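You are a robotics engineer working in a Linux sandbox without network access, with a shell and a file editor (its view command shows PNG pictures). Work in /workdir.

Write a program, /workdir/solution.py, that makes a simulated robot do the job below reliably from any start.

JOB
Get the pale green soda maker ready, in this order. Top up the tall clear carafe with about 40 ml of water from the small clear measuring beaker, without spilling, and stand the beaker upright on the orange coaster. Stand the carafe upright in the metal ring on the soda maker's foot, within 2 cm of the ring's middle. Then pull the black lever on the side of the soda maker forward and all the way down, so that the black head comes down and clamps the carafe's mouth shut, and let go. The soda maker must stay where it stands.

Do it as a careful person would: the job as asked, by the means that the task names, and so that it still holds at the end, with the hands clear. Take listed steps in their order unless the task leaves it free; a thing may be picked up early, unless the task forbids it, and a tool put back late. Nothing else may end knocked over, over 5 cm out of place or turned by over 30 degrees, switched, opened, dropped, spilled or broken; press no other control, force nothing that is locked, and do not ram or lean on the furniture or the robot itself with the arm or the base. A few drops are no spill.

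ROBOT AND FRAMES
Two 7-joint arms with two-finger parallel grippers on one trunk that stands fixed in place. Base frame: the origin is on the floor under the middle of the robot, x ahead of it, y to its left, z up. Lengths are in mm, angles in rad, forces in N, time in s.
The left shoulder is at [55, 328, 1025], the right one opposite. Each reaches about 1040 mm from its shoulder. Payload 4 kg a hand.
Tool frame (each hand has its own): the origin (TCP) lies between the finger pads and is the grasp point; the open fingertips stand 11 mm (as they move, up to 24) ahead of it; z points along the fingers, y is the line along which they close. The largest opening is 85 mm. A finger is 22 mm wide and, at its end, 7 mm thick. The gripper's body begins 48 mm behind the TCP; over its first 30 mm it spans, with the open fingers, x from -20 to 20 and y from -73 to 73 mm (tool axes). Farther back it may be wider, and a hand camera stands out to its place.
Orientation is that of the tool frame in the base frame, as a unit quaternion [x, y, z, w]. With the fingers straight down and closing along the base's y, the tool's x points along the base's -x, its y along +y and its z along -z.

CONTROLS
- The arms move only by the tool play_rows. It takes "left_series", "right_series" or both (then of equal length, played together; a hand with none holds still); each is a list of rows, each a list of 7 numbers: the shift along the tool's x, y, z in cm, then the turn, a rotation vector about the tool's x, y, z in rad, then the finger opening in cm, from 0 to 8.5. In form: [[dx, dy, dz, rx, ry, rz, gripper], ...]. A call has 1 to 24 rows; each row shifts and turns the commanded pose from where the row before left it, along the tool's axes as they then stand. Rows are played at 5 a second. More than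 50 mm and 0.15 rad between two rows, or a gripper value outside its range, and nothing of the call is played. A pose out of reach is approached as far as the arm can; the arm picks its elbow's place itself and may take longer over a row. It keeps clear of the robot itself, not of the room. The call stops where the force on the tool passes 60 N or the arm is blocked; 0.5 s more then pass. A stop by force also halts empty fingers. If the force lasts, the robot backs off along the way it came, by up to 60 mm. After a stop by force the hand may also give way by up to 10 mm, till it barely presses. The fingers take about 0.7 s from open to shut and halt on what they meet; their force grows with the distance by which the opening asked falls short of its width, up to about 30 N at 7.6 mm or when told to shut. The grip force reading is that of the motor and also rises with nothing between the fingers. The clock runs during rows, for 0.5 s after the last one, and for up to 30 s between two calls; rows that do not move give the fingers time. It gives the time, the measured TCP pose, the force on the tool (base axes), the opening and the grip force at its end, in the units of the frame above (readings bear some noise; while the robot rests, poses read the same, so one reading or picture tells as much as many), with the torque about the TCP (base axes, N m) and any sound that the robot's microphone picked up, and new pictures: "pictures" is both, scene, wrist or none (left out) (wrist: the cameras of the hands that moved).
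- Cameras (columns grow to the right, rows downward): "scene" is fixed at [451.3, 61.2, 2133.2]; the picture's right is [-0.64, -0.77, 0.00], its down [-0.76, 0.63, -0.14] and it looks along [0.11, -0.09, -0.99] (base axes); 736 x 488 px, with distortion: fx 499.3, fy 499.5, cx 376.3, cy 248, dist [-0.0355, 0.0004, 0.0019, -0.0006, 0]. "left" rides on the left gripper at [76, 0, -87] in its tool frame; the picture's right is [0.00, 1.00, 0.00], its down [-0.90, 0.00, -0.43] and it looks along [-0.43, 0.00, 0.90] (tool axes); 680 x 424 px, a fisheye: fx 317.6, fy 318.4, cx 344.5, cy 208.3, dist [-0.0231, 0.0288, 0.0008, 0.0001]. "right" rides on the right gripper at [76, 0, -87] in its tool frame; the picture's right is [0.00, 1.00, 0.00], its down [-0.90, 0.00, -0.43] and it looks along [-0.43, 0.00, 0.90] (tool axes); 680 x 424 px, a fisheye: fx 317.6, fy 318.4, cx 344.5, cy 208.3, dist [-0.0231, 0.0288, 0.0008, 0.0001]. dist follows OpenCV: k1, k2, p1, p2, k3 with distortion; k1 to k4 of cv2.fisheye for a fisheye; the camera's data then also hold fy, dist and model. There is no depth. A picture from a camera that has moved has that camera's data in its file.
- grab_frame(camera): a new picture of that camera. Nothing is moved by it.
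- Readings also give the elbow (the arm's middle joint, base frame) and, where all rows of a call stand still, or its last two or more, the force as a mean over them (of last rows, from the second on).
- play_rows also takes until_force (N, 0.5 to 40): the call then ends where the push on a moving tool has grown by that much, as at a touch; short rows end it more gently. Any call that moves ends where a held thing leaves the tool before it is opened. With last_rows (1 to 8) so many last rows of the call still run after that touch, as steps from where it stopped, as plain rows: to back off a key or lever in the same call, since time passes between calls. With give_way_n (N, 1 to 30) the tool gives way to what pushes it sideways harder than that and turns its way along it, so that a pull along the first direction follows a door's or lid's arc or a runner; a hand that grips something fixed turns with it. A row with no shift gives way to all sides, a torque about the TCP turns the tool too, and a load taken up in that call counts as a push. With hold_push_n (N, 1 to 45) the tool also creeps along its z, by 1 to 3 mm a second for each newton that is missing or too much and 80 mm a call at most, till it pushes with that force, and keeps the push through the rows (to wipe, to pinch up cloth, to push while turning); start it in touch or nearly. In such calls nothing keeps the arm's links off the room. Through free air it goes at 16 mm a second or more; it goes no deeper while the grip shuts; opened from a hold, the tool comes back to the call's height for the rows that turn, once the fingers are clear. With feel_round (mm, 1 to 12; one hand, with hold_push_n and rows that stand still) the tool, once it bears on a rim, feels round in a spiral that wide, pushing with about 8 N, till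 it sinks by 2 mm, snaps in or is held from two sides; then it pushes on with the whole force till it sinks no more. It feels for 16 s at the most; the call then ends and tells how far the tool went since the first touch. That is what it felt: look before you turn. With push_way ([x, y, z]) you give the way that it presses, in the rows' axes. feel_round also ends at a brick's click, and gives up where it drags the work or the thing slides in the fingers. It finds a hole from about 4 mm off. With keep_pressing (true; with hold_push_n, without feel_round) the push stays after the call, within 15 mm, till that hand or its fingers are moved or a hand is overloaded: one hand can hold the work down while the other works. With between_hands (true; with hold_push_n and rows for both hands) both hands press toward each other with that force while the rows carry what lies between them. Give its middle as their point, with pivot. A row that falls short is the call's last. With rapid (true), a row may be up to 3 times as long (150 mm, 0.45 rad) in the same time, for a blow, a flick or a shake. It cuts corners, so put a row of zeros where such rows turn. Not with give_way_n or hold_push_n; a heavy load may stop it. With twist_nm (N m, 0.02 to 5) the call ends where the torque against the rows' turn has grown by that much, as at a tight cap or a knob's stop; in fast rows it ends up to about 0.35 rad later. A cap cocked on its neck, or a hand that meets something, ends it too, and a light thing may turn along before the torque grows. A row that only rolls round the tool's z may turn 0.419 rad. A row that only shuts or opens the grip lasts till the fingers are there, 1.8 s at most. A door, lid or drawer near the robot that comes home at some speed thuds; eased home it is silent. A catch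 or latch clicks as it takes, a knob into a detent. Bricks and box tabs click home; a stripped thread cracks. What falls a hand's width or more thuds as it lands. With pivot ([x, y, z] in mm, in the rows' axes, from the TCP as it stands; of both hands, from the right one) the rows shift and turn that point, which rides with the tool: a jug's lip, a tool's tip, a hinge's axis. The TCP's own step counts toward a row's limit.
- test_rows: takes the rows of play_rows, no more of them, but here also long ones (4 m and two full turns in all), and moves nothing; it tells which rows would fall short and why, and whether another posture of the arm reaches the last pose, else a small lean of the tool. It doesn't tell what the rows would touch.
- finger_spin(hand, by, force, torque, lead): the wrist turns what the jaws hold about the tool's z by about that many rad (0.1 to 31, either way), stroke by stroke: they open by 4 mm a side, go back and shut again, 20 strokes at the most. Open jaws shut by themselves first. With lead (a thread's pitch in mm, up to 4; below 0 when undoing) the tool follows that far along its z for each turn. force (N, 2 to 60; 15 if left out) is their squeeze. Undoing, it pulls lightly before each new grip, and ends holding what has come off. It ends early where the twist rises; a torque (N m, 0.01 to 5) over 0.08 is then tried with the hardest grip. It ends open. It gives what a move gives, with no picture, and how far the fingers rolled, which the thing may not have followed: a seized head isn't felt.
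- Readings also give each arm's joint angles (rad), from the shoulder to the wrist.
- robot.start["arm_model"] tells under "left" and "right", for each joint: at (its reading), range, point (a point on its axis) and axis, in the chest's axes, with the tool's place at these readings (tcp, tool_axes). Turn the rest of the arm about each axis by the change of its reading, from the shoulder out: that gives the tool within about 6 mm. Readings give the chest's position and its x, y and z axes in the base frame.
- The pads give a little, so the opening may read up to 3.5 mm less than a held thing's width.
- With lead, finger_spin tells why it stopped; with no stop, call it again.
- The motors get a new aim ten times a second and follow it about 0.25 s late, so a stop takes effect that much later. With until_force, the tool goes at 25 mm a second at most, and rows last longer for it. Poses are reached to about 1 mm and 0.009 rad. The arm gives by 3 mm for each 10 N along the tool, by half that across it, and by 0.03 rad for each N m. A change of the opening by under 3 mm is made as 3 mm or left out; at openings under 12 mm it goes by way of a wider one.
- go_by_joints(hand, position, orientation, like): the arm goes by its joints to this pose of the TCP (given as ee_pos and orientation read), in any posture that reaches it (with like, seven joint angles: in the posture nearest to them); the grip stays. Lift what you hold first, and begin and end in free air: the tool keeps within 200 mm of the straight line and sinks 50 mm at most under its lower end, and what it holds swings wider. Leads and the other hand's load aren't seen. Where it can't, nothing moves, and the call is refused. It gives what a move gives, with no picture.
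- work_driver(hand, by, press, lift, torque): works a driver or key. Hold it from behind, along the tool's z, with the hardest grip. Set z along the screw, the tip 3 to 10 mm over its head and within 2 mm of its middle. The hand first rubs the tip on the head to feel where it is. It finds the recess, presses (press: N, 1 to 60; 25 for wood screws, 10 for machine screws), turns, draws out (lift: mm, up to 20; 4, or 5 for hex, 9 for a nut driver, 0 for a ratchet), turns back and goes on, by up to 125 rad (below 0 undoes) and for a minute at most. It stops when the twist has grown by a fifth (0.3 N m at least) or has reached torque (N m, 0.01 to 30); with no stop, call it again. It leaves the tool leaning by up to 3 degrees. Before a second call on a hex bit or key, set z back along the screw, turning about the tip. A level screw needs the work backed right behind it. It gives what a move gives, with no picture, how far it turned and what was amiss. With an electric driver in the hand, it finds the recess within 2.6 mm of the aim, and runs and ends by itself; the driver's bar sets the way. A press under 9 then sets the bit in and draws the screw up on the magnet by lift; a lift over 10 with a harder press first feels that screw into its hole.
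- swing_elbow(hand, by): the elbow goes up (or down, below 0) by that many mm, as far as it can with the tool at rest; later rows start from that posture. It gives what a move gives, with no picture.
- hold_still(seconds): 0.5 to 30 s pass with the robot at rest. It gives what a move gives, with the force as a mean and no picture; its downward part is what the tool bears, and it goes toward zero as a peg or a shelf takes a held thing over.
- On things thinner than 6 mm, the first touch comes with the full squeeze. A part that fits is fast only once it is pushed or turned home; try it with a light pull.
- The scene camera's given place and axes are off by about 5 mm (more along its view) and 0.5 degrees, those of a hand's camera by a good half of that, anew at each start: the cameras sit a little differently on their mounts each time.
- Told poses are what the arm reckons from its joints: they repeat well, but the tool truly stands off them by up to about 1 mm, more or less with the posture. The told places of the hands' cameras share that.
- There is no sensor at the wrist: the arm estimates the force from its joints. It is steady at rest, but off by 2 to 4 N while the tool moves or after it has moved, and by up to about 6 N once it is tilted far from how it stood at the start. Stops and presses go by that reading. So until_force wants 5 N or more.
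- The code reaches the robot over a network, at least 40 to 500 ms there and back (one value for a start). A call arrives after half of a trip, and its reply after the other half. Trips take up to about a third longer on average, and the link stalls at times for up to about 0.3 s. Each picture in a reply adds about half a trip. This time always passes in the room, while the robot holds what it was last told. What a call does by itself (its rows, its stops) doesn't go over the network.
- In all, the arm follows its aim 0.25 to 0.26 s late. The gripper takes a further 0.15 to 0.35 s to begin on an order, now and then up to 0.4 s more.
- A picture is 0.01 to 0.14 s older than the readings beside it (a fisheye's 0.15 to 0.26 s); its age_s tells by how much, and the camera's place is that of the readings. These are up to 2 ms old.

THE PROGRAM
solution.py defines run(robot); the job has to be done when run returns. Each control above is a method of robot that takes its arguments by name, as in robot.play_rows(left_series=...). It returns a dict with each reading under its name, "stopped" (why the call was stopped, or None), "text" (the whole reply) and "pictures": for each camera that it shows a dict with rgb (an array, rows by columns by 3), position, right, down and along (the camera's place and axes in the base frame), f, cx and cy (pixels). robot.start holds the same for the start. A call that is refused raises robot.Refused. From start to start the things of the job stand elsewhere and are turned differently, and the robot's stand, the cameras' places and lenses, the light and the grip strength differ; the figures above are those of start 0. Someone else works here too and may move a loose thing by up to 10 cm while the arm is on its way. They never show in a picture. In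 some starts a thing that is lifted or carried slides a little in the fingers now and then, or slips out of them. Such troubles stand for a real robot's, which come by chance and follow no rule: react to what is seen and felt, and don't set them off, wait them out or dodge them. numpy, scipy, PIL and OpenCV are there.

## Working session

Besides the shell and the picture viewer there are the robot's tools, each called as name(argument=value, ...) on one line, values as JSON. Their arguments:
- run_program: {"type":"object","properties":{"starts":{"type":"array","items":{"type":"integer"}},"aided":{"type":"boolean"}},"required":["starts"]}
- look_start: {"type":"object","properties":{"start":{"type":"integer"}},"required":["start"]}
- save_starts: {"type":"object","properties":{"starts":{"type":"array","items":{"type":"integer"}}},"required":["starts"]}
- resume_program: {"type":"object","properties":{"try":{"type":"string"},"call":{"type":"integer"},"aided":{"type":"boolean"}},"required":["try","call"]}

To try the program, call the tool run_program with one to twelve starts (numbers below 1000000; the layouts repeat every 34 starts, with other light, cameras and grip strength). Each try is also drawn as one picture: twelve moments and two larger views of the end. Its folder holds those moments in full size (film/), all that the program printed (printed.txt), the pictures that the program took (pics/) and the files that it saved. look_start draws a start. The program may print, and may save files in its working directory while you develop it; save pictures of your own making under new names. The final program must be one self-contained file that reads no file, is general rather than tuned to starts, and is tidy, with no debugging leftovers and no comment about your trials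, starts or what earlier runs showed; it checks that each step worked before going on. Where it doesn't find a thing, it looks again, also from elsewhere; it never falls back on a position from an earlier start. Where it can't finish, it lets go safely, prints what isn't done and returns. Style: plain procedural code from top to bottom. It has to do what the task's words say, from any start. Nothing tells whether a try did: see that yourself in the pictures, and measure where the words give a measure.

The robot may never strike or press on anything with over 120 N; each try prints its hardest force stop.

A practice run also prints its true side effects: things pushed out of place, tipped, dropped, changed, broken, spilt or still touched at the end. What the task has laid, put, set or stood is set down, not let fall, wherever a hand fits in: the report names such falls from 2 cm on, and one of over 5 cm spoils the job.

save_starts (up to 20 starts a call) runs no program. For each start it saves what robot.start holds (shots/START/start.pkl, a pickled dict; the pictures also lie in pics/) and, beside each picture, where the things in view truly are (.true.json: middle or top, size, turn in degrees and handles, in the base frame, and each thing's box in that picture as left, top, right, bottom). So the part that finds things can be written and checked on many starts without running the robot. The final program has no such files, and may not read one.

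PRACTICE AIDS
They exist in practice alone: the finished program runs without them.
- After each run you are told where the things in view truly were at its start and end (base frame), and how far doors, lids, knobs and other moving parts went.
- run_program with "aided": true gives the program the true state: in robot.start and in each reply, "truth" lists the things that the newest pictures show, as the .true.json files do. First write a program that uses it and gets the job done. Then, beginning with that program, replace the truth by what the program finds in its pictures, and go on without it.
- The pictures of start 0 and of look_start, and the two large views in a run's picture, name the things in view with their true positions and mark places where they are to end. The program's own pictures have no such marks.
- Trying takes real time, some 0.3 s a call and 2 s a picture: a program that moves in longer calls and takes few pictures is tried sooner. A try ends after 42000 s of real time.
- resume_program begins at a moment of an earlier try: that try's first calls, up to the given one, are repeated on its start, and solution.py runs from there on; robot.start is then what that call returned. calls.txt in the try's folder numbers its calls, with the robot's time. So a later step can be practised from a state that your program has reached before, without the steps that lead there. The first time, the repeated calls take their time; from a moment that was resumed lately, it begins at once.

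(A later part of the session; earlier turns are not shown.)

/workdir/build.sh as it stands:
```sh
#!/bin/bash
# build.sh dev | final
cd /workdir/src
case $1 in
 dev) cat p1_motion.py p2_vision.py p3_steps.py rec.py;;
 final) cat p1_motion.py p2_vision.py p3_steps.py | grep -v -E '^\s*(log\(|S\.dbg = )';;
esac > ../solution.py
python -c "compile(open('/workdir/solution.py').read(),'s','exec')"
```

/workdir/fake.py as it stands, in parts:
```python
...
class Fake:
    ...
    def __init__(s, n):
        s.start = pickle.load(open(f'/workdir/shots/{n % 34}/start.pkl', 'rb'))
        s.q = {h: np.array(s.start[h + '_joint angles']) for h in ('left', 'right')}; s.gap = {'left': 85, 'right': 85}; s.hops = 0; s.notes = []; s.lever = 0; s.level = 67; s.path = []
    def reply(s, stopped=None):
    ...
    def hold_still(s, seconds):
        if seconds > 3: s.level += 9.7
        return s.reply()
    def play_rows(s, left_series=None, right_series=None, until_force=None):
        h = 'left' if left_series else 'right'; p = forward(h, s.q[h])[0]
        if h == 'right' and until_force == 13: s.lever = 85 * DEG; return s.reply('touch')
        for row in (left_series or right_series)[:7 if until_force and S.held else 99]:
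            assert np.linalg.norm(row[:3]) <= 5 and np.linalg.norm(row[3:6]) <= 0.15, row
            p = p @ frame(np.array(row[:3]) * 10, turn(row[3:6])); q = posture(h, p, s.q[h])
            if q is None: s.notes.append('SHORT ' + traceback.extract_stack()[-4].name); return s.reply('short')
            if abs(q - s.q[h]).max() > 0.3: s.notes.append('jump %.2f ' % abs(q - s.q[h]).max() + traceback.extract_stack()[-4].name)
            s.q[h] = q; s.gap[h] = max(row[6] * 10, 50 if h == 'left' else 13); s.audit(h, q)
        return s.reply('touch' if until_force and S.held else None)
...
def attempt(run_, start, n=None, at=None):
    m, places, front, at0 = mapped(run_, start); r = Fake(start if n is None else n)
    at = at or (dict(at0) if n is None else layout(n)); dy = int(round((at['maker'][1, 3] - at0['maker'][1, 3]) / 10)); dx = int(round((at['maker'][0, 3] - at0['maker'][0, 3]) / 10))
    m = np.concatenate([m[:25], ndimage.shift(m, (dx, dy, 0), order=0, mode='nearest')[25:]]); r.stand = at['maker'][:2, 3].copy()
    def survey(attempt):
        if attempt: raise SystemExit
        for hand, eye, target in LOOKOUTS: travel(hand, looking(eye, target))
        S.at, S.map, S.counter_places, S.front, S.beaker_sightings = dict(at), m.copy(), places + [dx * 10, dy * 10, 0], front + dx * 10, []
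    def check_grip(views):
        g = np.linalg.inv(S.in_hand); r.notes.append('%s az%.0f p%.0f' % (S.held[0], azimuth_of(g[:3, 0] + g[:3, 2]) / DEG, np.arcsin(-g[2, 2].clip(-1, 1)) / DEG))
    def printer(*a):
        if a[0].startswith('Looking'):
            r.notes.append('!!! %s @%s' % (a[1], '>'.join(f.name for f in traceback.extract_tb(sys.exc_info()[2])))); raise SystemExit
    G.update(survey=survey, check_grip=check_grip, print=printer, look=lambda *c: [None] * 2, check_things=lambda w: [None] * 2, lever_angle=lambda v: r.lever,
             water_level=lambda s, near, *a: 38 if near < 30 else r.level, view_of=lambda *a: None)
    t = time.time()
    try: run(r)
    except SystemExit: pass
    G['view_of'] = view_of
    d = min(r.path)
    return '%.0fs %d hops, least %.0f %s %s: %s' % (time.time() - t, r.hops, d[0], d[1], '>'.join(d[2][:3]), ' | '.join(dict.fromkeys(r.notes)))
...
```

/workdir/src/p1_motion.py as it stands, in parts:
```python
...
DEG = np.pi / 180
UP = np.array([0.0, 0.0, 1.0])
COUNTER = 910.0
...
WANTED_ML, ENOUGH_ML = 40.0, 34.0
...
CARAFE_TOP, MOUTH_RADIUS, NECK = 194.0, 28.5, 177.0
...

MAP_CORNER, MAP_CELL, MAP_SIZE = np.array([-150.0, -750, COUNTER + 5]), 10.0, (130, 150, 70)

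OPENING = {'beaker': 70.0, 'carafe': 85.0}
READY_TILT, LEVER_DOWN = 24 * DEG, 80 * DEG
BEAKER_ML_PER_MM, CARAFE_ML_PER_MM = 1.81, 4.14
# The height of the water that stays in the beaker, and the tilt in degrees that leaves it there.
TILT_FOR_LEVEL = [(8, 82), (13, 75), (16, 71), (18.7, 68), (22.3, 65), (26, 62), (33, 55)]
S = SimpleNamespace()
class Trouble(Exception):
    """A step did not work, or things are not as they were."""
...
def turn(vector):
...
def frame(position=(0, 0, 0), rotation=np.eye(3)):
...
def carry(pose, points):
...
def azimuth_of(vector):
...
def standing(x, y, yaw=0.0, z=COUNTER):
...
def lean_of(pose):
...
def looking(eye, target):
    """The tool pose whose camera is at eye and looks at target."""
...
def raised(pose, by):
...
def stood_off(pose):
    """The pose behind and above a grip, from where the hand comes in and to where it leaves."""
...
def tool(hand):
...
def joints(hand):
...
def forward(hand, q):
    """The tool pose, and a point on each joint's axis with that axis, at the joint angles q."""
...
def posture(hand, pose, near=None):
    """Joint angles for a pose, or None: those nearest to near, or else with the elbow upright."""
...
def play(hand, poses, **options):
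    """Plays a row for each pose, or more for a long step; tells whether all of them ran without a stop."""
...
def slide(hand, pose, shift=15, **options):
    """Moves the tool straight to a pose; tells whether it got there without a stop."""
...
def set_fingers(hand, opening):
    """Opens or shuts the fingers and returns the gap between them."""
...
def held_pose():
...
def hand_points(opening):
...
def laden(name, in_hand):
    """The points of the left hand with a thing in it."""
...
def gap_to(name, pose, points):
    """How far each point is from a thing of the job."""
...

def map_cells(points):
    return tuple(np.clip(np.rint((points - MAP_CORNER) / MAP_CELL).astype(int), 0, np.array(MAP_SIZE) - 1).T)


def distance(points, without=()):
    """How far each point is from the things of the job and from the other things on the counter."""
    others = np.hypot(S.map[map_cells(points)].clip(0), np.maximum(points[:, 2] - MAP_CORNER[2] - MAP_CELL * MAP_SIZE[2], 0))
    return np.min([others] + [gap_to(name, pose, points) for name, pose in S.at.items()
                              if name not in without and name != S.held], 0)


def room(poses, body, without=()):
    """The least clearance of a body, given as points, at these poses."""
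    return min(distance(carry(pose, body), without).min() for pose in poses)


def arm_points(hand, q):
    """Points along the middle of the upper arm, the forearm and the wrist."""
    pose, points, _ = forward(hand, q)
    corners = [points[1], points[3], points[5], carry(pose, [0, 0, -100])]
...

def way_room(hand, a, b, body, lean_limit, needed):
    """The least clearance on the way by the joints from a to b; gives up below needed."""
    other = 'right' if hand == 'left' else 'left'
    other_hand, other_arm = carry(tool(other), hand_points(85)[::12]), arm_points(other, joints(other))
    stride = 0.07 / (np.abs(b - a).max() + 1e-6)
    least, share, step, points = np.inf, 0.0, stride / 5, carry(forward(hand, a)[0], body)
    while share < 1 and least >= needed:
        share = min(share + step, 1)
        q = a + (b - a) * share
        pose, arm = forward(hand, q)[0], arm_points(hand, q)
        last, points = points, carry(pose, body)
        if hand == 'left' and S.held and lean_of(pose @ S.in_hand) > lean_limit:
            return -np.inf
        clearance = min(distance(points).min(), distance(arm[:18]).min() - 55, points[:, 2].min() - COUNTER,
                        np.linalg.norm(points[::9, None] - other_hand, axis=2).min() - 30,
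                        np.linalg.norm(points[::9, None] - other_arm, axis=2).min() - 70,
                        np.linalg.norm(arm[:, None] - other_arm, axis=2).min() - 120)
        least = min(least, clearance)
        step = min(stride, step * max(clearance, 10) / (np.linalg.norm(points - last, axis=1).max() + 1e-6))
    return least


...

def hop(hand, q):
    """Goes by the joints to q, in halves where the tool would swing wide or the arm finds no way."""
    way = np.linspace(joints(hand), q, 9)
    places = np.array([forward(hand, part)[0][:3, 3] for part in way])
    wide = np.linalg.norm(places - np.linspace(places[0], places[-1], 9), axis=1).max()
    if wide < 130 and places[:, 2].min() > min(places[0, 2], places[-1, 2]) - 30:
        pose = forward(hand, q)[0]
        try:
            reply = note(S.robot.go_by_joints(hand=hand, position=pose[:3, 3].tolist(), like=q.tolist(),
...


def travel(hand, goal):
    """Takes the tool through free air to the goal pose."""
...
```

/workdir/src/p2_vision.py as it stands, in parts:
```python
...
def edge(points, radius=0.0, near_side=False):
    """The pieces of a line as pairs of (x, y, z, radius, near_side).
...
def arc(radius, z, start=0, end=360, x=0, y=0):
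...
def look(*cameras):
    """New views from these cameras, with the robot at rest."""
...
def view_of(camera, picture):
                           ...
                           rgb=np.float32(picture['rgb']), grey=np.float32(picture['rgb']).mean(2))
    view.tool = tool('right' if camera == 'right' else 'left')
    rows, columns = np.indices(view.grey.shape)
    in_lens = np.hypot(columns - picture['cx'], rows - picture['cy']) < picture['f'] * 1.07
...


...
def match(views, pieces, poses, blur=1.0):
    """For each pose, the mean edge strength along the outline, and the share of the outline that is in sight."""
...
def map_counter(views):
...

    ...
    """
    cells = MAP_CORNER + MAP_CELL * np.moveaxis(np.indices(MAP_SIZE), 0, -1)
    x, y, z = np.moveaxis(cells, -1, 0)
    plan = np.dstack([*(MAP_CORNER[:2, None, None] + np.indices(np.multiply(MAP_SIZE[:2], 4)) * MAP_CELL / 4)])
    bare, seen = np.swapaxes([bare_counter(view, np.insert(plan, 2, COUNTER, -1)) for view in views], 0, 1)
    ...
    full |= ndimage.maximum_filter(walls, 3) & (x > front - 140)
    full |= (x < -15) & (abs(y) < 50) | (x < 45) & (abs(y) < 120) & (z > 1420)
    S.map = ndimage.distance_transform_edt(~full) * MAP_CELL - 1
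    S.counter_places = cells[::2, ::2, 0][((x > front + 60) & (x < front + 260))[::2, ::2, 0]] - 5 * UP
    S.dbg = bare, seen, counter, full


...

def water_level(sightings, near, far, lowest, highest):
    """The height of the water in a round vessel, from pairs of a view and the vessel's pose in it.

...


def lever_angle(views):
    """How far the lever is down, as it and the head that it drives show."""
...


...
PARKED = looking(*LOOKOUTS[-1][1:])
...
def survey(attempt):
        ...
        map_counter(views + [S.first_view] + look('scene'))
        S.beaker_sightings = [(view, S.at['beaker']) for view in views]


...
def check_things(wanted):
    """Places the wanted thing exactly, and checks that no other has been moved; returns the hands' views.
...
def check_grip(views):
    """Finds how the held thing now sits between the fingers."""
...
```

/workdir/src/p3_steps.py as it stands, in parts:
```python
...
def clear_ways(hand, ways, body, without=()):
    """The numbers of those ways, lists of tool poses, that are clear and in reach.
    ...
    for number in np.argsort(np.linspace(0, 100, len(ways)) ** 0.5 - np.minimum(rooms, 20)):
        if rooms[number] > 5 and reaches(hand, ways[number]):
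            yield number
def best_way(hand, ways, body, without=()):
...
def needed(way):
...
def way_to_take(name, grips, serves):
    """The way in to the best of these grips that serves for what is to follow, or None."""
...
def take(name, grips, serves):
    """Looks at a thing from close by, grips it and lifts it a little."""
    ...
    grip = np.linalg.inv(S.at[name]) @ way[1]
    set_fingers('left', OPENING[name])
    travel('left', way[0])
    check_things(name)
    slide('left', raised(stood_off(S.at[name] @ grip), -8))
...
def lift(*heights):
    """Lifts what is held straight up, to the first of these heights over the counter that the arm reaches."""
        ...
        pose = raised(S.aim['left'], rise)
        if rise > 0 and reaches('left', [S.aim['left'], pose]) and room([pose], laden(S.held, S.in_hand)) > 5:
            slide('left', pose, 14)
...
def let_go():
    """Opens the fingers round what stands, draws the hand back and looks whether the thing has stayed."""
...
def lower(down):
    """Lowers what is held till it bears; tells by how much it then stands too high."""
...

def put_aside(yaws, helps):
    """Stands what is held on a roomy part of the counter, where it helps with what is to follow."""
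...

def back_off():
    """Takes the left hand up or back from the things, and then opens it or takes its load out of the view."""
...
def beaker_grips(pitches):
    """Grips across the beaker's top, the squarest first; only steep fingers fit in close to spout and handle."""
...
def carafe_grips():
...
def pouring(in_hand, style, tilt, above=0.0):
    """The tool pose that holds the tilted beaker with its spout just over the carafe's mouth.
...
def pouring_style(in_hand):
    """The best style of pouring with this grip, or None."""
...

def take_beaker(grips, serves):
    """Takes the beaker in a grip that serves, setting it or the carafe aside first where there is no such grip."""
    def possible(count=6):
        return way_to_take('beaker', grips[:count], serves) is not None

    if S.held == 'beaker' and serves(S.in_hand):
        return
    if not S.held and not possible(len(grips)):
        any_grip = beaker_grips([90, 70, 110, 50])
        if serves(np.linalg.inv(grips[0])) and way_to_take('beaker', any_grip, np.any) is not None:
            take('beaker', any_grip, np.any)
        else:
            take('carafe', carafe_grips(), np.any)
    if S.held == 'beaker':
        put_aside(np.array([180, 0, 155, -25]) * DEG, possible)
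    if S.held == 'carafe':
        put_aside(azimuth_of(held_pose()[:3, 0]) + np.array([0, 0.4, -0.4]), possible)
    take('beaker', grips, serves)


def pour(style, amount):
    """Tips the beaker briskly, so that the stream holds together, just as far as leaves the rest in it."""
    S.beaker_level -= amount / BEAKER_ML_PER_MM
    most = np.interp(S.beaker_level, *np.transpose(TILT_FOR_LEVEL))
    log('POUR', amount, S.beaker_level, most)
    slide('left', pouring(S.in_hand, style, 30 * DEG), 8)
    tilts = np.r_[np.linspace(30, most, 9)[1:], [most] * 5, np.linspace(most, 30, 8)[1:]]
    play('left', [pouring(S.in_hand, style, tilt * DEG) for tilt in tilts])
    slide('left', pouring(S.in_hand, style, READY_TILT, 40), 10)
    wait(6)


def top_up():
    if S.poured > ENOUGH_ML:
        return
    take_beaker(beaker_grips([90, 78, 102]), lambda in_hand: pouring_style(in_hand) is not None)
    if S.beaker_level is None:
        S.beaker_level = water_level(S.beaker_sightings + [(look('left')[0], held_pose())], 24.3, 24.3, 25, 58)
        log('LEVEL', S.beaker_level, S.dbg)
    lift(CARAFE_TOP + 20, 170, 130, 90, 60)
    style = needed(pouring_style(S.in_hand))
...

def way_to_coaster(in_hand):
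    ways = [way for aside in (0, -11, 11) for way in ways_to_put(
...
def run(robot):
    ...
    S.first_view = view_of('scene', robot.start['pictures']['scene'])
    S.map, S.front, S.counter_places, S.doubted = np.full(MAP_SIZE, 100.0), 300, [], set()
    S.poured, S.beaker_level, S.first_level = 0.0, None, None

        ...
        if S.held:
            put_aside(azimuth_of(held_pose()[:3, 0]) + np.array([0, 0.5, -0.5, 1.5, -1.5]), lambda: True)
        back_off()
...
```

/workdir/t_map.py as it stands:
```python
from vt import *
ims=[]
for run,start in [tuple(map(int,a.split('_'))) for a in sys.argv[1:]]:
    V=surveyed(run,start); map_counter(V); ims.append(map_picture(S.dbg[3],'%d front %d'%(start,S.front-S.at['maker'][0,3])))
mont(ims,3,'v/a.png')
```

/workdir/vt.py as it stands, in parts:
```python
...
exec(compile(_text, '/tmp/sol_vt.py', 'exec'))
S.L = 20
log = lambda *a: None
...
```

```bash
cd /workdir && cp -r src src_old2 && python - <<'E'
import re
def sub(path, old, new, count=1):
    s=open(path).read(); assert s.count(old)>=1, (path, old[:60]); open(path,'w').write(s.replace(old,new) if count==0 else s.replace(old,new,count))
p1,p2,p3='src/p1_motion.py','src/p2_vision.py','src/p3_steps.py'
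sub(p1,'''    others = np.hypot(S.map[map_cells(points)].clip(0), np.maximum(points[:, 2] - MAP_CORNER[2] - MAP_CELL * MAP_SIZE[2], 0))
    return np.min([others] + [gap_to(name, pose, points) for name, pose in S.at.items()
                              if name not in without and name != S.held], 0)
''','''    return np.min([S.map[map_cells(points)]] + [gap_to(name, pose, points) for name, pose in S.at.items()
                                                if name not in without and name != S.held], 0)
''')
sub(p1,'''def room(poses, body, without=()):
    """The least clearance of a body, given as points, at these poses."""
    return min(distance(carry(pose, body), without).min() for pose in poses)
''','''def room(poses, body, without=()):
    """The least clearance of a body, given as points, at these poses; gives up where it is too small."""
    least = np.inf
    for pose in poses[::-1]:
        if least > LEAST_ROOM:
            least = min(least, distance(carry(pose, body), without).min())
    return least
''')
s=open(p1).read()
a=s.index('def way_room('); b=s.index('def hop(')
s=s[:a]+'''def way_room(hand, way, body, lean_limit, needed):
    """The least clearance on a way by the joints, through these postures; gives up below needed.

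    Near its ends the way may be as tight as they are.
    """
    other = 'right' if hand == 'left' else 'left'
    other_hand, other_arm = carry(tool(other), hand_points(85)[::12]), arm_points(other, joints(other))

    def placed(q):
        pose, arm = forward(hand, q)[0], arm_points(hand, q)
        points = carry(pose, body)
        return pose, points, min(distance(points).min(), distance(arm[:18]).min() - 55, points[:, 2].min() - COUNTER,
                                 np.linalg.norm(points[::9, None] - other_hand, axis=2).min() - 30,
                                 np.linalg.norm(points[::9, None] - other_arm, axis=2).min() - 70,
                                 np.linalg.norm(arm[:, None] - other_arm, axis=2).min() - 120)

    ends = [placed(way[0]), placed(way[-1])]
    least, points = np.inf, ends[0][1]
    for a, b in zip(way, way[1:]):
        stride = 0.07 / (np.abs(b - a).max() + 1e-6)
        share, step = 0.0, stride / 5
        while share < 1 and least > needed:
            share, last = min(share + step, 1), points
            pose, points, clearance = placed(a + (b - a) * share)
            if hand == 'left' and S.held and lean_of(pose @ S.in_hand) > lean_limit:
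                return -np.inf
            if all(clearance < tight - 3 + 0.1 * np.linalg.norm(points - there, axis=1).max() for _, there, tight in ends):
                least = min(least, clearance)
            step = min(stride, step * max(clearance, 10) / (np.linalg.norm(points - last, axis=1).max() + 1e-6))
    return least


def route(hand, goal):
    """Postures that lead to the goal pose, by way of others where that gives more room or keeps a load upright."""
    start, end = joints(hand), posture(hand, goal)
    if end is None:
        raise Trouble('a pose is out of reach')
    loaded = hand == 'left' and S.held
    body = laden(S.held, S.in_hand) if loaded else hand_points(S.now[hand + '_finger_gap'])
    lean_limit = max(lean_of(goal @ S.in_hand), lean_of(held_pose()), 8 * DEG) + 2 * DEG if loaded else np.pi
    best, best_room = [end], way_room(hand, [start, end], body, lean_limit, 0)
    random = np.random.default_rng(0)
    for count in range(500):
        if best_room > max(25 - count / 15, LEAST_ROOM):
            return best
        vias, bulge = [], (random.normal(size=3) * [1, 1, 0.5] + [-0.5, 0, 0.7]) * min(30 + count, 120)
        for share in np.linspace(0, 1, 3 + count % 4)[1:-1]:
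            near = start + (end - start) * np.r_[[share] * 6, np.clip(random.normal(share, count / 400), 0, 1)]
            via = frame(bulge * np.sqrt(np.sin(share * np.pi)) + random.normal(size=3) * 15) @ forward(hand, near)[0]
            if loaded:
                via[:3, :3] = turn(np.cross((via @ S.in_hand)[:3, 2], UP)) @ via[:3, :3]
            vias.append(posture(hand, via, near))
        if all(q is not None and abs(q[2]) < 0.9 for q in vias):
            least = way_room(hand, [start, *vias, end], body, lean_limit, max(best_room, 0))
            if least > best_room:
                best, best_room = vias + [end], least
    raise Trouble('there is no clear way for the hand')


'''+s[b:]
s=s.replace('''(130, 150, 70)
''','''(130, 150, 70)
LEAST_ROOM = 5.0
''').replace('BEAKER_ML_PER_MM, CARAFE_ML_PER_MM = 1.81, 4.14','ML_PER_MM = 1.85')
open(p1,'w').write(s)
sub(p2,"S.map = ndimage.distance_transform_edt(~full) * MAP_CELL - 1","S.map = (ndimage.distance_transform_edt(~full) - ndimage.distance_transform_edt(full).clip(1) + 1) * MAP_CELL - 1")
sub(p2,'''        S.beaker_sightings = [(view, S.at['beaker']) for view in views]
''','')
s=open(p2).read()
a=s.index('def water_level('); b=s.index('def lever_angle(')
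s=s[:a]+'''def water_level(views):
    """The height of the water in the held beaker, from views of its side."""
    heights, scores = np.arange(9, 60, 0.1), 0
    for view in views:
        pose = view.left @ S.in_hand
        line = edge(arc(24.3, 0), 0, True)
        line[..., 2] = -(line[..., :2] @ pose[2, :2]) / pose[2, 2]
        scores += match([view], line, pose @ np.array([frame(height * UP) for height in heights]))[0]
    S.dbg = heights, scores
    return heights[scores.argmax()]


'''+s[b:]
s=s.replace("    view.tool = tool('right' if camera == 'right' else 'left')\n","    view.left, view.tool = tool('left'), tool('right' if camera == 'right' else 'left')\n")
open(p2,'w').write(s)
sub(p3,"rooms[number] > 5","rooms[number] > LEAST_ROOM")
sub(p3,"laden(S.held, S.in_hand)) > 5","laden(S.held, S.in_hand)) > LEAST_ROOM")
sub(p3,'''    set_fingers('left', OPENING[name])
    travel('left', way[0])
''','''    set_fingers('left', min(OPENING.values()))
    travel('left', way[0])
    set_fingers('left', OPENING[name])
''')
s=open(p3).read()
a=s.index('def put_aside('); b=s.index('def back_off(')
s=s[:a]+'''def put_aside(*wishes):
    """Stands what is held on a roomy part of the counter, where the first wish that can be met is met."""
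    name, before = S.held, S.at[S.held]
    places = S.counter_places
    merit = np.minimum(distance(places + 30 * UP), 105) - 0.15 * np.linalg.norm(places - before[:3, 3], axis=1)
    yaws = np.array([180, 0, 155, -25]) * DEG if name == 'beaker' else azimuth_of(held_pose()[:3, 0]) + np.array([0, 0.4, -0.4])
    stands = [standing(*place[:2], yaw) for place in places[np.argsort(-merit)[:50]] for yaw in yaws]
    ways = [[stood_off(down), down] for down in stands @ np.linalg.inv(S.in_hand)]
    numbers = list(clear_ways('left', ways, np.r_[laden(name, S.in_hand), hand_points(OPENING[name])]))
    if not numbers:
        raise Trouble(f'there is no room to set the {name} down')

    def meets(wish, number):
        S.held, S.at[name] = None, stands[number]
        met = wish()
        S.held, S.at[name] = name, before
        return met

    number = next((number for wish in wishes for number in numbers if meets(wish, number)), numbers[0])
    travel('left', ways[number][0])
    check_grip(check_things(None))
    down = stands[number] @ np.linalg.inv(S.in_hand)
    slide('left', raised(down, 25))
    lower(down)
    let_go()


'''+s[b:]
a=s.index('def take_beaker('); b=s.index('def way_to_coaster(')
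s=s[:a]+'''def take_beaker(grips, serves):
    """Takes the beaker in a grip that serves, setting it and the carafe aside in turn till there is such a grip."""
    any_grip = beaker_grips([90, 70, 110, 50])

    def ready():
        return way_to_take('beaker', grips, serves) is not None

    def movable():
        return serves(np.linalg.inv(grips[0])) and way_to_take('beaker', any_grip, np.any) is not None

    if S.held == 'beaker' and serves(S.in_hand):
        return
    for _ in range(4):
        moved = S.held
        if S.held:
            put_aside(ready, movable)
        if ready():
            return take('beaker', grips, serves)
        if moved != 'beaker' and movable():
            take('beaker', any_grip, np.any)
        else:
            take('carafe', carafe_grips(), np.any)
    raise Trouble('there is no room to take the beaker')


def gauge():
    """Holds the beaker upright before the right camera and reads the height of the water in it."""
    eye, place = np.array([340.0, 70, 1240]), np.array([470.0, 210, 1200])
    poses = [standing(*place[:2], yaw * DEG, place[2]) @ np.linalg.inv(S.in_hand) for yaw in (-135, -160, -110, 170, -80, 45)]
    travel('left', needed(best_way('left', [[pose, raised(pose, -30)] for pose in poses], laden('beaker', S.in_hand)))[0])
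    travel('right', looking(eye, place - 55 * UP))
    views = look('left', 'right')
    check_grip(views)
    for _ in range(2):
        slide('left', raised(S.aim['left'], -15), 5)
        views += look('right')
    level = water_level(views[1:])
    log('LEVEL', level, S.dbg)
    log(experiment())
    travel('right', PARKED)
    return level


def pour(style, level):
    """Tips the beaker briskly, so that the stream holds together, just as far as leaves this level in it."""
    most = np.interp(level, *np.transpose(TILT_FOR_LEVEL))
    log('POUR', level, most)
    slide('left', pouring(S.in_hand, style, 30 * DEG), 8)
    tilts = np.r_[np.linspace(30, most, 9)[1:], [most] * 5, np.linspace(most, 30, 8)[1:]]
    play('left', [pouring(S.in_hand, style, tilt * DEG) for tilt in tilts])
    slide('left', pouring(S.in_hand, style, READY_TILT, 40), 10)


def top_up():
    if S.poured > ENOUGH_ML:
        return
    take_beaker(beaker_grips([90, 78, 102]), lambda in_hand: pouring_style(in_hand) is not None)
    lift(CARAFE_TOP + 20, 170, 130, 90, 60)
    for pours in range(4):
        level = gauge()
        S.first_level = S.first_level or level
        S.poured = (S.first_level - level) * ML_PER_MM
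        if S.poured > ENOUGH_ML:
            return
        if pours < 3:
            check_things('carafe')
            style = needed(pouring_style(S.in_hand))
            travel('left', pouring(S.in_hand, style, READY_TILT, 40))
            check_grip(check_things('carafe'))
            pour(style, S.first_level - WANTED_ML / ML_PER_MM - 1.5 * pours)
    raise Trouble('too little water has left the beaker')


'''+s[b:]
s=s.replace("S.poured, S.beaker_level, S.first_level = 0.0, None, None","S.poured, S.first_level = 0.0, None")
s=s.replace("put_aside(azimuth_of(held_pose()[:3, 0]) + np.array([0, 0.5, -0.5, 1.5, -1.5]), lambda: True)","put_aside()")
open(p3,'w').write(s)
sub('fake.py',"water_level=lambda s, near, *a: 38 if near < 30 else r.level","water_level=lambda v: r.level, experiment=lambda: 0")
sub('fake.py',"        if seconds > 3: s.level += 9.7\n","")
sub('fake.py',"s.level = 67","s.level = 38")
sub('fake.py',"        if h == 'right' and until_force == 13","        if len(left_series or []) >= 20 and 'pour' in [f.name for f in traceback.extract_stack()]: s.level -= 21\n        if h == 'right' and until_force == 13")
sub('fake.py',"look=lambda *c: [None] * 2","look=lambda *c: [None] * len(c)")
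sub('vt.py',"S.L = 20","S.L = 20; S.dbg = None")
E
export OMP_NUM_THREADS=1 OPENBLAS_NUM_THREADS=1; python fake.py 13_1:4 13_1:16 13_0:0 13_0:18 > /tmp/a.txt 2>&1 & python fake.py 10_4:29 10_4:23 13_1:30 13_0:24 > /tmp/b.txt 2>&1; wait; cat /tmp/a.txt /tmp/b.txt | cut -c1-260
```

```text
13_1:4 2s 17 hops, least 35 l [17, -68, -21] dish [-215, 293, 980] map21 top_up>take_beaker>take: b az-140 p90 | !!! there is no room for the hand @run>top_up>gauge>needed
13_1:16 3s 16 hops, least 18 l [17, 68, -21] dish [-154, 293, 980] map13 top_up>take_beaker>take: b az-40 p90 | !!! there is no room for the hand @run>top_up>gauge>needed
13_0:0 2s 16 hops, least 38 l [17, 68, -21] dish [-148, 261, 980] map35 top_up>take_beaker>take: b az166 p90 | !!! there is no room for the hand @run>top_up>gauge>needed
13_0:18 2s 16 hops, least 20 r [0, 50, -360] fridge [-418, -445, 1403] map100 survey>travel: b az-140 p90 | !!! there is no room for the hand @run>top_up>gauge>needed
10_4:29 2s 17 hops, least 19 l [17, 68, -21] dish [-115, 291, 980] map13 top_up>take_beaker>take: b az152 p90 | !!! there is no room for the hand @run>top_up>gauge>needed
10_4:23 125s 22 hops, least 54 r [-17, -78, -84] fridge [-414, -403, 1214] map100 : c az-35 p8 | c az-20 p8 | !!! there is no room to take the beaker @run>top_up>take_beaker
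13_1:30 9s 21 hops, least 27 l [-56, -18, -120] pasta [-79, 284, 1160] map19 top_up>take_beaker>take: c az-20 p8 | b az-140 p90 | !!! there is no room for the hand @run>top_up>gauge>needed
13_0:24 16s 52 hops, least 20 r [0, 50, -360] fridge [-418, -445, 1403] map100 survey>travel: b az152 p78 | b az180 p52 | c az-20 p8 | !!! there is no room for the hand @run>carafe_to_ring>watch>needed
```

```bash
cd /workdir && python - <<'E'
def sub(path, old, new):
    s=open(path).read(); assert s.count(old)==1, (path, old[:60], s.count(old)); open(path,'w').write(s.replace(old,new))
p1,p2,p3='src/p1_motion.py','src/p2_vision.py','src/p3_steps.py'
sub(p3,"any_grip = beaker_grips([90, 70, 110, 50])","any_grip = beaker_grips([90, 78, 102, 60])")
sub(p3,'''    eye, place = np.array([340.0, 70, 1240]), np.array([470.0, 210, 1200])
    poses = [standing(*place[:2], yaw * DEG, place[2]) @ np.linalg.inv(S.in_hand) for yaw in (-135, -160, -110, 170, -80, 45)]
''','''    eye, place = np.array([340.0, 70, 1225]), np.array([470.0, 210, 1185])
    poses = [frame(place, turn([0, -lean * DEG, 0]) @ turn(yaw * DEG * UP)) @ np.linalg.inv(S.in_hand)
             for lean in (0, 10) for yaw in (-135, -160, -110, 170, -80, 45)]
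''')
sub(p2,'''    full |= (x < -15) & (abs(y) < 50) | (x < 45) & (abs(y) < 120) & (z > 1420)
    S.map = (ndimage.distance_transform_edt(~full) - ndimage.distance_transform_edt(full).clip(1) + 1) * MAP_CELL - 1
''','''    set_map(full)
''')
sub(p2,'''    cells = MAP_CORNER + MAP_CELL * np.moveaxis(np.indices(MAP_SIZE), 0, -1)
    x, y, z = np.moveaxis(cells, -1, 0)
''','''    cells, (x, y, z) = np.moveaxis(MAP_GRID, 0, -1), MAP_GRID
''')
sub(p1,'''LEAST_ROOM = 5.0
''','''MAP_GRID = MAP_CORNER[:, None, None, None] + MAP_CELL * np.indices(MAP_SIZE)
LEAST_ROOM = 5.0
''')
sub(p1,'''def map_cells(points):''','''def set_map(full):
    """Notes for each cell how far it is from the full ones and from the robot's post and head."""
    x, y, z = MAP_GRID
    full = full | (x < -15) & (abs(y) < 50) | (x < 45) & (abs(y) < 120) & (z > 1420)
    S.map = MAP_CELL * (ndimage.distance_transform_edt(~full) - (ndimage.distance_transform_edt(full) - 1).clip(0)) - 1


def map_cells(points):''')
sub(p3,'''    S.map, S.front, S.counter_places, S.doubted = np.full(MAP_SIZE, 100.0), 300, [], set()
''','''    S.front, S.counter_places, S.doubted = 300, [], set()
    x, y, z = MAP_GRID
    set_map((x > 400) & (z < COUNTER + 200) | (x > 630) | (x > 280) & (y < -460))
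''')
E
export OMP_NUM_THREADS=1 OPENBLAS_NUM_THREADS=1; python t_map.py 13_18 13_0 13_1 10_4 & python fake.py 13_1:4 13_1:16 13_0:0 13_18:18 > /tmp/a.txt 2>&1 ; python fake.py 10_4:29 10_4:23 13_1:30 13_18:24 > /tmp/b.txt 2>&1; wait; cat /tmp/a.txt /tmp/b.txt | cut -c1-260
```

```text
13_1:4 13s 52 hops, least 17 l [17, -70, -84] pasta [11, 260, 1119] map19 beaker_to_coaster>stand_on>let_go: b az-140 p90 | b az152 p52 | c az-20 p8 | jump 0.54 run
13_1:16 27s 73 hops, least 10 l [17, 68, -21] dish [-151, 294, 972] map9 beaker_to_coaster>take_beaker>put_aside: b az-40 p90 | c az-20 p8 | b az-28 p78 | b az-28 p52 | jump 0.54 run
13_0:0 17s 59 hops, least 22 l [17, -70, -84] pasta [71, 255, 1130] map-1 beaker_to_coaster>stand_on>let_go: b az166 p90 | b az166 p64 | c az-5 p8
13_18:18 15s 62 hops, least 16 l [11, -47, 19] dish [-187, 290, 951] map9 beaker_to_coaster>take_beaker>take: b az-140 p90 | b az-166 p52 | c az10 p8
10_4:29 16s 57 hops, least 19 l [17, 68, -21] dish [-115, 291, 980] map13 top_up>take_beaker>take: b az152 p90 | b az-28 p64 | c az-20 p8 | jump 0.54 run
10_4:23 20s 57 hops, least 28 l [11, -47, 19] dish [-206, 288, 943] map21 top_up>take_beaker>take: b az52 p78 | b az0 p78 | b az-14 p52 | c az-35 p8 | jump 0.31 run
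13_1:30 21s 59 hops, least 23 l [75, -46, -140] pasta [-45, 254, 1186] map29 beaker_to_coaster>take_beaker>put_aside: c az-20 p8 | b az-140 p90 | b az180 p52
13_18:24 13s 54 hops, least 23 l [-173, 37, 38] handle [-173, -3, 955] map35 carafe_to_ring>lift>slide: b az152 p78 | b az180 p52 | c az-20 p8
```

View /workdir/v/a.png

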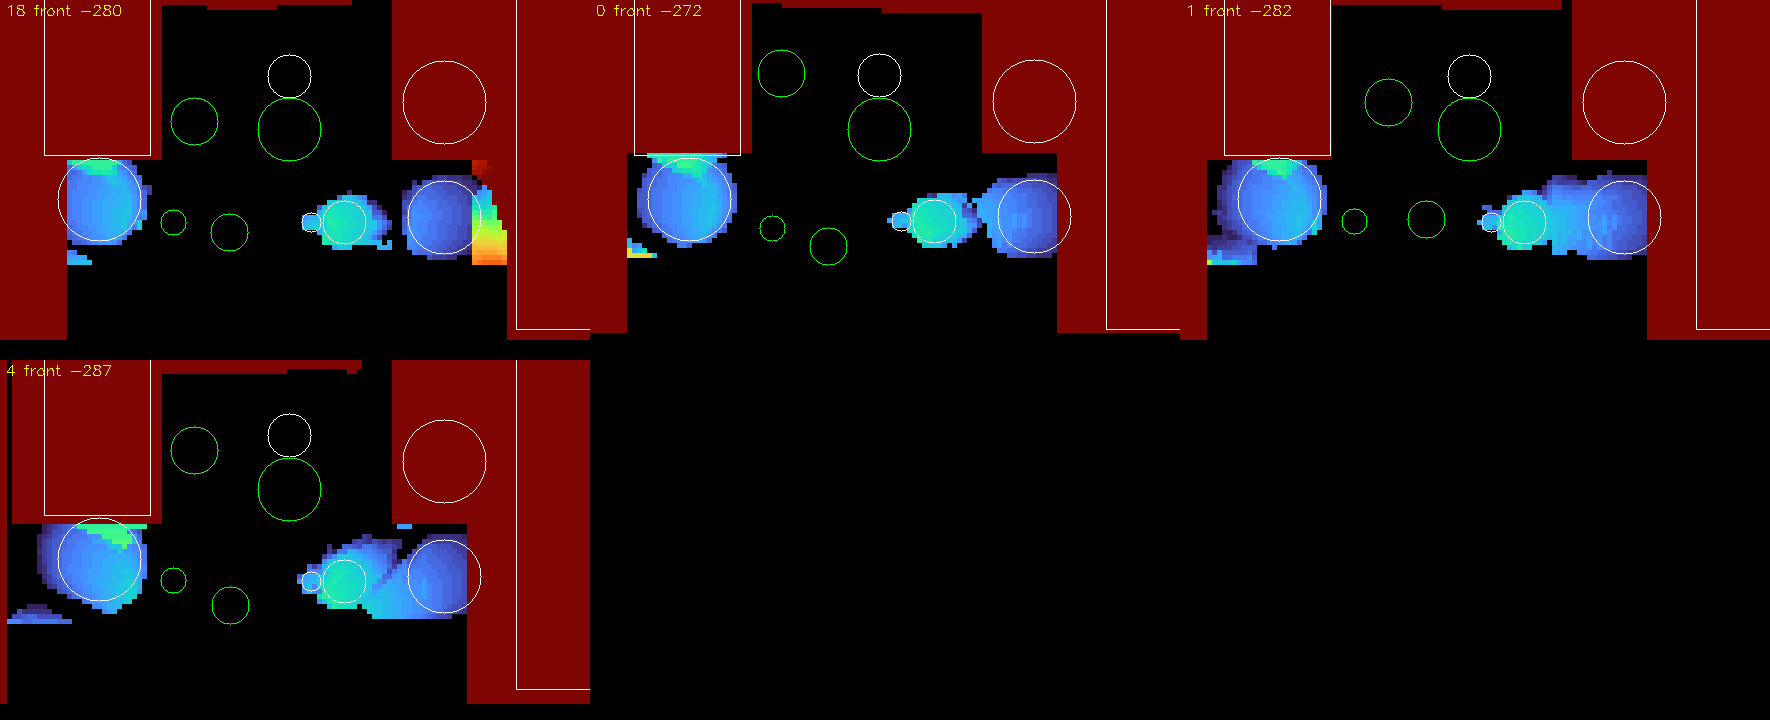

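```bash
cd /workdir && sed -i '/log(experiment())/d' src/p3_steps.py && ./build.sh dev
```

```text
(no output)
```

run_program(starts=[0,4,18,23], aided=true)

```text
start 0: the program ran to its end; ended at 2196 s after 946 calls; force stops 0; side effects: egg measure tipped; egg measure was dropped, not set down; picture: runs/014_start0/film.png
truly, at the start (base frame, mm): small measuring beaker middle [492.0, 169.0, 945.0], turned -48.0 degrees; soda carafe middle [469.0, 42.0, 1007.0], turned -118.0 degrees; cork coaster middle [816.0, 136.0, 913.0], turned -27.0 degrees; soda maker stand top [705.0, -60.0, 926.0], turned -90.0 degrees; soda maker clamp lever middle [720.0, -114.0, 1268.0], turned to 0.1 degrees (shut 0.0, open 85.0); strawberry middle [500.0, -388.0, 929.0], turned -154.0 degrees; strawberry middle [531.0, -347.0, 929.0], turned 86.0 degrees; blue berry dish middle [530.0, -370.0, 921.0], turned 90.0 degrees; strawberry middle [554.0, -380.0, 930.0], turned -29.0 degrees; yellow pasta dish middle [565.0, 320.0, 936.0], turned 90.0 degrees; white milk pitcher middle [520.0, -150.0, 972.0], turned -90.0 degrees; pasta die ring middle [639.0, 320.0, 1035.0], turned to 60.0 degrees (shut 0.0, open 60.0); pasta maker start button middle [651.0, 275.0, 1123.0], slid to -0.0 (shut 0.0, open 3.0); blender speed dial middle [667.0, -370.0, 995.0], turned to 0.0 degrees (shut 0.0, open 120.0); blender jug middle [760.0, -395.0, 1163.0], turned -90.0 degrees; blender lid middle [760.0, -370.0, 1272.0], turned -90.0 degrees
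truly, at the end (base frame, mm): small measuring beaker middle [389.0, 11.0, 19.0], turned -179.0 degrees; soda carafe middle [469.0, 42.0, 1007.0], turned -118.0 degrees; cork coaster middle [816.0, 136.0, 913.0], turned -27.0 degrees; soda maker stand top [705.0, -60.0, 926.0], turned -90.0 degrees; soda maker clamp lever middle [720.0, -114.0, 1268.0], turned to 0.1 degrees (shut 0.0, open 85.0); pasta maker start button middle [651.0, 275.0, 1123.0], slid to -0.0 (shut 0.0, open 3.0); white milk pitcher middle [520.0, -150.0, 972.0], turned -90.0 degrees; strawberry middle [531.0, -347.0, 929.0], turned 86.0 degrees; strawberry middle [500.0, -388.0, 929.0], turned -154.0 degrees; pasta die ring middle [639.0, 320.0, 1035.0], turned to 60.0 degrees (shut 0.0, open 60.0); blue berry dish middle [530.0, -370.0, 921.0], turned 90.0 degrees; dry goods cupboard lower left flap middle [728.0, 369.0, 1599.0], turned to 0.0 degrees (shut 0.0, open 88.0); strawberry middle [554.0, -380.0, 930.0], turned -29.0 degrees; pasta maker lid middle [807.0, 320.0, 1183.0], turned to -0.0 degrees (shut 0.0, open 98.0); soda maker head middle [705.0, -60.0, 1182.0], slid to 0.2 (shut 0.0, open 53.0); soda maker gas button middle [730.0, -60.0, 1274.0], slid to -0.0 (shut 0.0, open 8.0)
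truly, parts that move: soda maker clamp lever turns from 0 (shut) to 85 (open) degrees: 0.1 at the start, 0.1 to 0.1 on the way, 0.1 at the end; pasta die ring turns from 0 (shut) to 60 (open) degrees: 60 at the start, 60 to 60 on the way, 60 at the end; pasta maker start button slides from 0 (shut) to 3 (open) mm: -0 at the start, -0 to -0 on the way, -0 at the end; blender speed dial turns from 0 (shut) to 120 (open) degrees: 0 at the start, 0 to 0 on the way, 0 at the end; soda maker head slides from 0 (shut) to 53 (open) mm: 0.2 at the start, 0.2 to 0.2 on the way, 0.2 at the end; soda maker gas button slides from 0 (shut) to 8 (open) mm: -0 at the start, -0 to -0 on the way, -0 at the end; pasta maker lid turns from 0 (shut) to 98 (open) degrees: -0 at the start, -0 to -0 on the way, -0 at the end; cutlery top drawer slides from 0 (shut) to 445 (open) mm: 0 at the start, 0 to 0 on the way, 0 at the end
Looking again, because too little water has left the beaker
Looking again, because too little water has left the beaker
Looking again, because there is no room for the hand
Looking again, because too little water has left the beaker
Looking again, because too little water has left the beaker
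Looking again, because too little water has left the beaker
Looking again, because too little water has left the beaker
Looking again, because the beaker slipped out of the fingers
Not done: top up the carafe, stand the beaker on the coaster, stand the carafe in the ring, pull the lever down

start 4: the program ran to its end; ended at 2473 s after 1049 calls; force stops 0; side effects: none; picture: runs/014_start4/film.png
truly, at the start (base frame, mm): small measuring beaker middle [640.0, 170.0, 945.0], turned 180.0 degrees; soda carafe middle [571.0, 57.0, 1007.0], turned -121.0 degrees; cork coaster middle [881.0, 130.0, 913.0], turned 147.0 degrees; soda maker stand top [805.0, -60.0, 926.0], turned -90.0 degrees; soda maker clamp lever middle [820.0, -114.0, 1268.0], turned to 0.1 degrees (shut 0.0, open 85.0); strawberry middle [600.0, -388.0, 929.0], turned -154.0 degrees; strawberry middle [631.0, -347.0, 929.0], turned 86.0 degrees; blue berry dish middle [630.0, -370.0, 921.0], turned 90.0 degrees; white milk pitcher middle [620.0, -150.0, 972.0], turned -90.0 degrees; strawberry middle [654.0, -380.0, 930.0], turned -29.0 degrees; yellow pasta dish middle [665.0, 320.0, 936.0], turned 90.0 degrees; pasta die ring middle [739.0, 320.0, 1035.0], turned to 60.0 degrees (shut 0.0, open 60.0); pasta maker start button middle [751.0, 275.0, 1123.0], slid to -0.0 (shut 0.0, open 3.0); blender speed dial middle [767.0, -370.0, 995.0], turned to 0.0 degrees (shut 0.0, open 120.0)
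truly, at the end (base frame, mm): small measuring beaker middle [749.0, 89.0, 945.0], turned 175.0 degrees; soda carafe middle [571.0, 57.0, 1007.0], turned -121.0 degrees; cork coaster middle [881.0, 130.0, 913.0], turned 147.0 degrees; soda maker stand top [805.0, -60.0, 926.0], turned -90.0 degrees; soda maker clamp lever middle [820.0, -114.0, 1268.0], turned to 0.1 degrees (shut 0.0, open 85.0); pasta maker start button middle [751.0, 275.0, 1123.0], slid to -0.0 (shut 0.0, open 3.0); soda maker head middle [805.0, -60.0, 1182.0], slid to 0.2 (shut 0.0, open 53.0); soda maker middle [850.0, -60.0, 1086.0], turned -90.0 degrees; pasta die ring middle [739.0, 320.0, 1035.0], turned to 60.0 degrees (shut 0.0, open 60.0); yellow pasta dish middle [665.0, 320.0, 936.0], turned 90.0 degrees; pasta maker middle [880.0, 320.0, 1040.0], turned -90.0 degrees; soda maker gas button middle [830.0, -60.0, 1274.0], slid to -0.0 (shut 0.0, open 8.0); white milk pitcher middle [620.0, -150.0, 972.0], turned -90.0 degrees; pasta maker tub middle [910.0, 320.0, 1117.0], turned -90.0 degrees; pasta maker lid middle [907.0, 320.0, 1183.0], turned to -0.0 degrees (shut 0.0, open 98.0); pasta maker cord middle [1076.0, 177.0, 945.0]
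truly, parts that move: soda maker clamp lever turns from 0 (shut) to 85 (open) degrees: 0.1 at the start, 0.1 to 0.1 on the way, 0.1 at the end; pasta die ring turns from 0 (shut) to 60 (open) degrees: 60 at the start, 60 to 60 on the way, 60 at the end; pasta maker start button slides from 0 (shut) to 3 (open) mm: -0 at the start, -0 to -0 on the way, -0 at the end; blender speed dial turns from 0 (shut) to 120 (open) degrees: 0 at the start, 0 to 0 on the way, 0 at the end; soda maker head slides from 0 (shut) to 53 (open) mm: 0.2 at the start, 0.2 to 0.2 on the way, 0.2 at the end; soda maker gas button slides from 0 (shut) to 8 (open) mm: -0 at the start, -0 to -0 on the way, -0 at the end; pasta maker lid turns from 0 (shut) to 98 (open) degrees: -0 at the start, -0 to -0 on the way, -0 at the end; cutlery top drawer slides from 0 (shut) to 445 (open) mm: 0 at the start, 0 to 0 on the way, 0 at the end
Looking again, because too little water has left the beaker
Looking again, because too little water has left the beaker
Looking again, because too little water has left the beaker
Looking again, because too little water has left the beaker
Looking again, because too little water has left the beaker
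Looking again, because too little water has left the beaker
Looking again, because too little water has left the beaker
Looking again, because too little water has left the beaker
Not done: top up the carafe, stand the beaker on the coaster, stand the carafe in the ring, pull the lever down

start 18: the program ran to its end; ended at 2479 s after 1099 calls; force stops 0; side effects: none; picture: runs/014_start18/film.png
truly, at the start (base frame, mm): small measuring beaker middle [540.0, 220.0, 945.0], turned 180.0 degrees; soda carafe middle [500.0, 110.0, 1007.0], turned -157.0 degrees; cork coaster middle [722.0, 179.0, 913.0], turned 103.0 degrees; soda maker stand top [705.0, -10.0, 926.0], turned -90.0 degrees; soda maker clamp lever middle [720.0, -64.0, 1268.0], turned to 0.1 degrees (shut 0.0, open 85.0); strawberry middle [500.0, -338.0, 929.0], turned -154.0 degrees; strawberry middle [531.0, -297.0, 929.0], turned 86.0 degrees; blue berry dish middle [530.0, -320.0, 921.0], turned 90.0 degrees; strawberry middle [554.0, -330.0, 930.0], turned -29.0 degrees; yellow pasta dish middle [565.0, 370.0, 936.0], turned 90.0 degrees; pasta maker start button middle [651.0, 325.0, 1123.0], slid to -0.0 (shut 0.0, open 3.0); pasta die ring middle [639.0, 370.0, 1035.0], turned to 60.0 degrees (shut 0.0, open 60.0); white milk pitcher middle [520.0, -100.0, 972.0], turned -90.0 degrees; blender speed dial middle [667.0, -320.0, 995.0], turned to 0.0 degrees (shut 0.0, open 120.0); blender jug middle [760.0, -345.0, 1163.0], turned -90.0 degrees; blender lid middle [760.0, -320.0, 1272.0], turned -90.0 degrees
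truly, at the end (base frame, mm): small measuring beaker middle [660.0, 105.0, 945.0], turned 155.0 degrees; soda carafe middle [500.0, 110.0, 1007.0], turned -157.0 degrees; cork coaster middle [722.0, 179.0, 913.0], turned 103.0 degrees; soda maker stand top [705.0, -10.0, 926.0], turned -90.0 degrees; soda maker clamp lever middle [720.0, -64.0, 1268.0], turned to 0.1 degrees (shut 0.0, open 85.0); soda maker head middle [705.0, -10.0, 1182.0], slid to 0.2 (shut 0.0, open 53.0); soda maker gas button middle [730.0, -10.0, 1274.0], slid to -0.0 (shut 0.0, open 8.0); pasta maker start button middle [651.0, 325.0, 1123.0], slid to -0.0 (shut 0.0, open 3.0); soda maker middle [750.0, -10.0, 1086.0], turned -90.0 degrees; pasta die ring middle [639.0, 370.0, 1035.0], turned to 60.0 degrees (shut 0.0, open 60.0); pasta maker lid middle [807.0, 370.0, 1183.0], turned to -0.0 degrees (shut 0.0, open 98.0); white milk pitcher middle [520.0, -100.0, 972.0], turned -90.0 degrees; pasta maker tub middle [810.0, 370.0, 1117.0], turned -90.0 degrees; pasta maker middle [780.0, 370.0, 1040.0], turned -90.0 degrees; strawberry middle [531.0, -297.0, 929.0], turned 86.0 degrees; strawberry middle [500.0, -338.0, 929.0], turned -154.0 degrees
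truly, parts that move: soda maker clamp lever turns from 0 (shut) to 85 (open) degrees: 0.1 at the start, 0.1 to 0.1 on the way, 0.1 at the end; pasta maker start button slides from 0 (shut) to 3 (open) mm: -0 at the start, -0 to -0 on the way, -0 at the end; pasta die ring turns from 0 (shut) to 60 (open) degrees: 60 at the start, 60 to 60 on the way, 60 at the end; blender speed dial turns from 0 (shut) to 120 (open) degrees: 0 at the start, 0 to 0 on the way, 0 at the end; soda maker head slides from 0 (shut) to 53 (open) mm: 0.2 at the start, 0.2 to 0.2 on the way, 0.2 at the end; soda maker gas button slides from 0 (shut) to 8 (open) mm: -0 at the start, -0 to -0 on the way, -0 at the end; pasta maker lid turns from 0 (shut) to 98 (open) degrees: -0 at the start, -0 to -0 on the way, -0 at the end; blender drive turns from 0 (shut) to 180 (open) degrees: 0 at the start, 0 to 0 on the way, 0 at the end
Looking again, because too little water has left the beaker
Looking again, because too little water has left the beaker
Looking again, because too little water has left the beaker
Looking again, because too little water has left the beaker
Looking again, because too little water has left the beaker
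Looking again, because too little water has left the beaker
Looking again, because too little water has left the beaker
Looking again, because too little water has left the beaker
Not done: top up the carafe, stand the beaker on the coaster, stand the carafe in the ring, pull the lever down

start 23: the program ran to its end; ended at 1505 s after 552 calls; force stops 0; side effects: egg measure tipped; egg measure on the floor; egg measure was dropped, not set down; soda carafe was let fall 3 cm into its place; picture: runs/014_start23/film.png
truly, at the start (base frame, mm): small measuring beaker middle [600.0, 237.0, 945.0], turned -10.0 degrees; soda carafe middle [588.0, 112.0, 1007.0], turned -51.0 degrees; cork coaster middle [911.0, 125.0, 913.0], turned -13.0 degrees; soda maker stand top [805.0, -10.0, 926.0], turned -90.0 degrees; soda maker clamp lever middle [820.0, -64.0, 1268.0], turned to 0.1 degrees (shut 0.0, open 85.0); strawberry middle [600.0, -338.0, 929.0], turned -154.0 degrees; strawberry middle [631.0, -297.0, 929.0], turned 86.0 degrees; blue berry dish middle [630.0, -320.0, 921.0], turned 90.0 degrees; strawberry middle [654.0, -330.0, 930.0], turned -29.0 degrees; yellow pasta dish middle [665.0, 370.0, 936.0], turned 90.0 degrees; white milk pitcher middle [620.0, -100.0, 972.0], turned -90.0 degrees; pasta maker start button middle [751.0, 325.0, 1123.0], slid to -0.0 (shut 0.0, open 3.0); pasta die ring middle [739.0, 370.0, 1035.0], turned to 60.0 degrees (shut 0.0, open 60.0); blender speed dial middle [767.0, -320.0, 995.0], turned to 0.0 degrees (shut 0.0, open 120.0)
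truly, at the end (base frame, mm): small measuring beaker middle [203.0, -215.0, 35.0], turned 55.0 degrees; soda carafe middle [573.0, 126.0, 1007.0], turned -50.0 degrees; cork coaster middle [911.0, 125.0, 913.0], turned -13.0 degrees; soda maker stand top [805.0, -10.0, 926.0], turned -90.0 degrees; soda maker clamp lever middle [820.0, -64.0, 1268.0], turned to 0.1 degrees (shut 0.0, open 85.0); strawberry middle [600.0, -338.0, 929.0], turned -154.0 degrees; white milk pitcher middle [620.0, -100.0, 972.0], turned -90.0 degrees; strawberry middle [631.0, -297.0, 929.0], turned 86.0 degrees; blue berry dish middle [630.0, -320.0, 921.0], turned 90.0 degrees; strawberry middle [654.0, -330.0, 930.0], turned -29.0 degrees; pasta maker start button middle [751.0, 325.0, 1123.0], slid to -0.0 (shut 0.0, open 3.0)
truly, parts that move: soda maker clamp lever turns from 0 (shut) to 85 (open) degrees: 0.1 at the start, 0.1 to 0.1 on the way, 0.1 at the end; pasta maker start button slides from 0 (shut) to 3 (open) mm: -0 at the start, -0 to -0 on the way, -0 at the end; pasta die ring turns from 0 (shut) to 60 (open) degrees: 60 at the start, 60 to 60 on the way, 60 at the end; blender speed dial turns from 0 (shut) to 120 (open) degrees: 0 at the start, 0 to 0 on the way, 0 at the end; soda maker head slides from 0 (shut) to 53 (open) mm: 0.2 at the start, 0.2 to 0.2 on the way, 0.2 at the end; soda maker gas button slides from 0 (shut) to 8 (open) mm: -0 at the start, -0 to -0 on the way, -0 at the end; pasta maker lid turns from 0 (shut) to 98 (open) degrees: -0 at the start, -0 to -0 on the way, -0 at the end; cutlery top drawer slides from 0 (shut) to 445 (open) mm: 0 at the start, 0 to 0 on the way, 0 at the end
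Looking again, because too little water has left the beaker
Looking again, because too little water has left the beaker
Looking again, because the beaker slipped out of the fingers
Looking again, because the beaker was not found
Looking again, because the carafe slipped out of the fingers
Looking again, because the beaker was not found
Looking again, because the beaker was not found
Looking again, because the beaker was not found
Not done: top up the carafe, stand the beaker on the coaster, stand the carafe in the ring, pull the lever down
```

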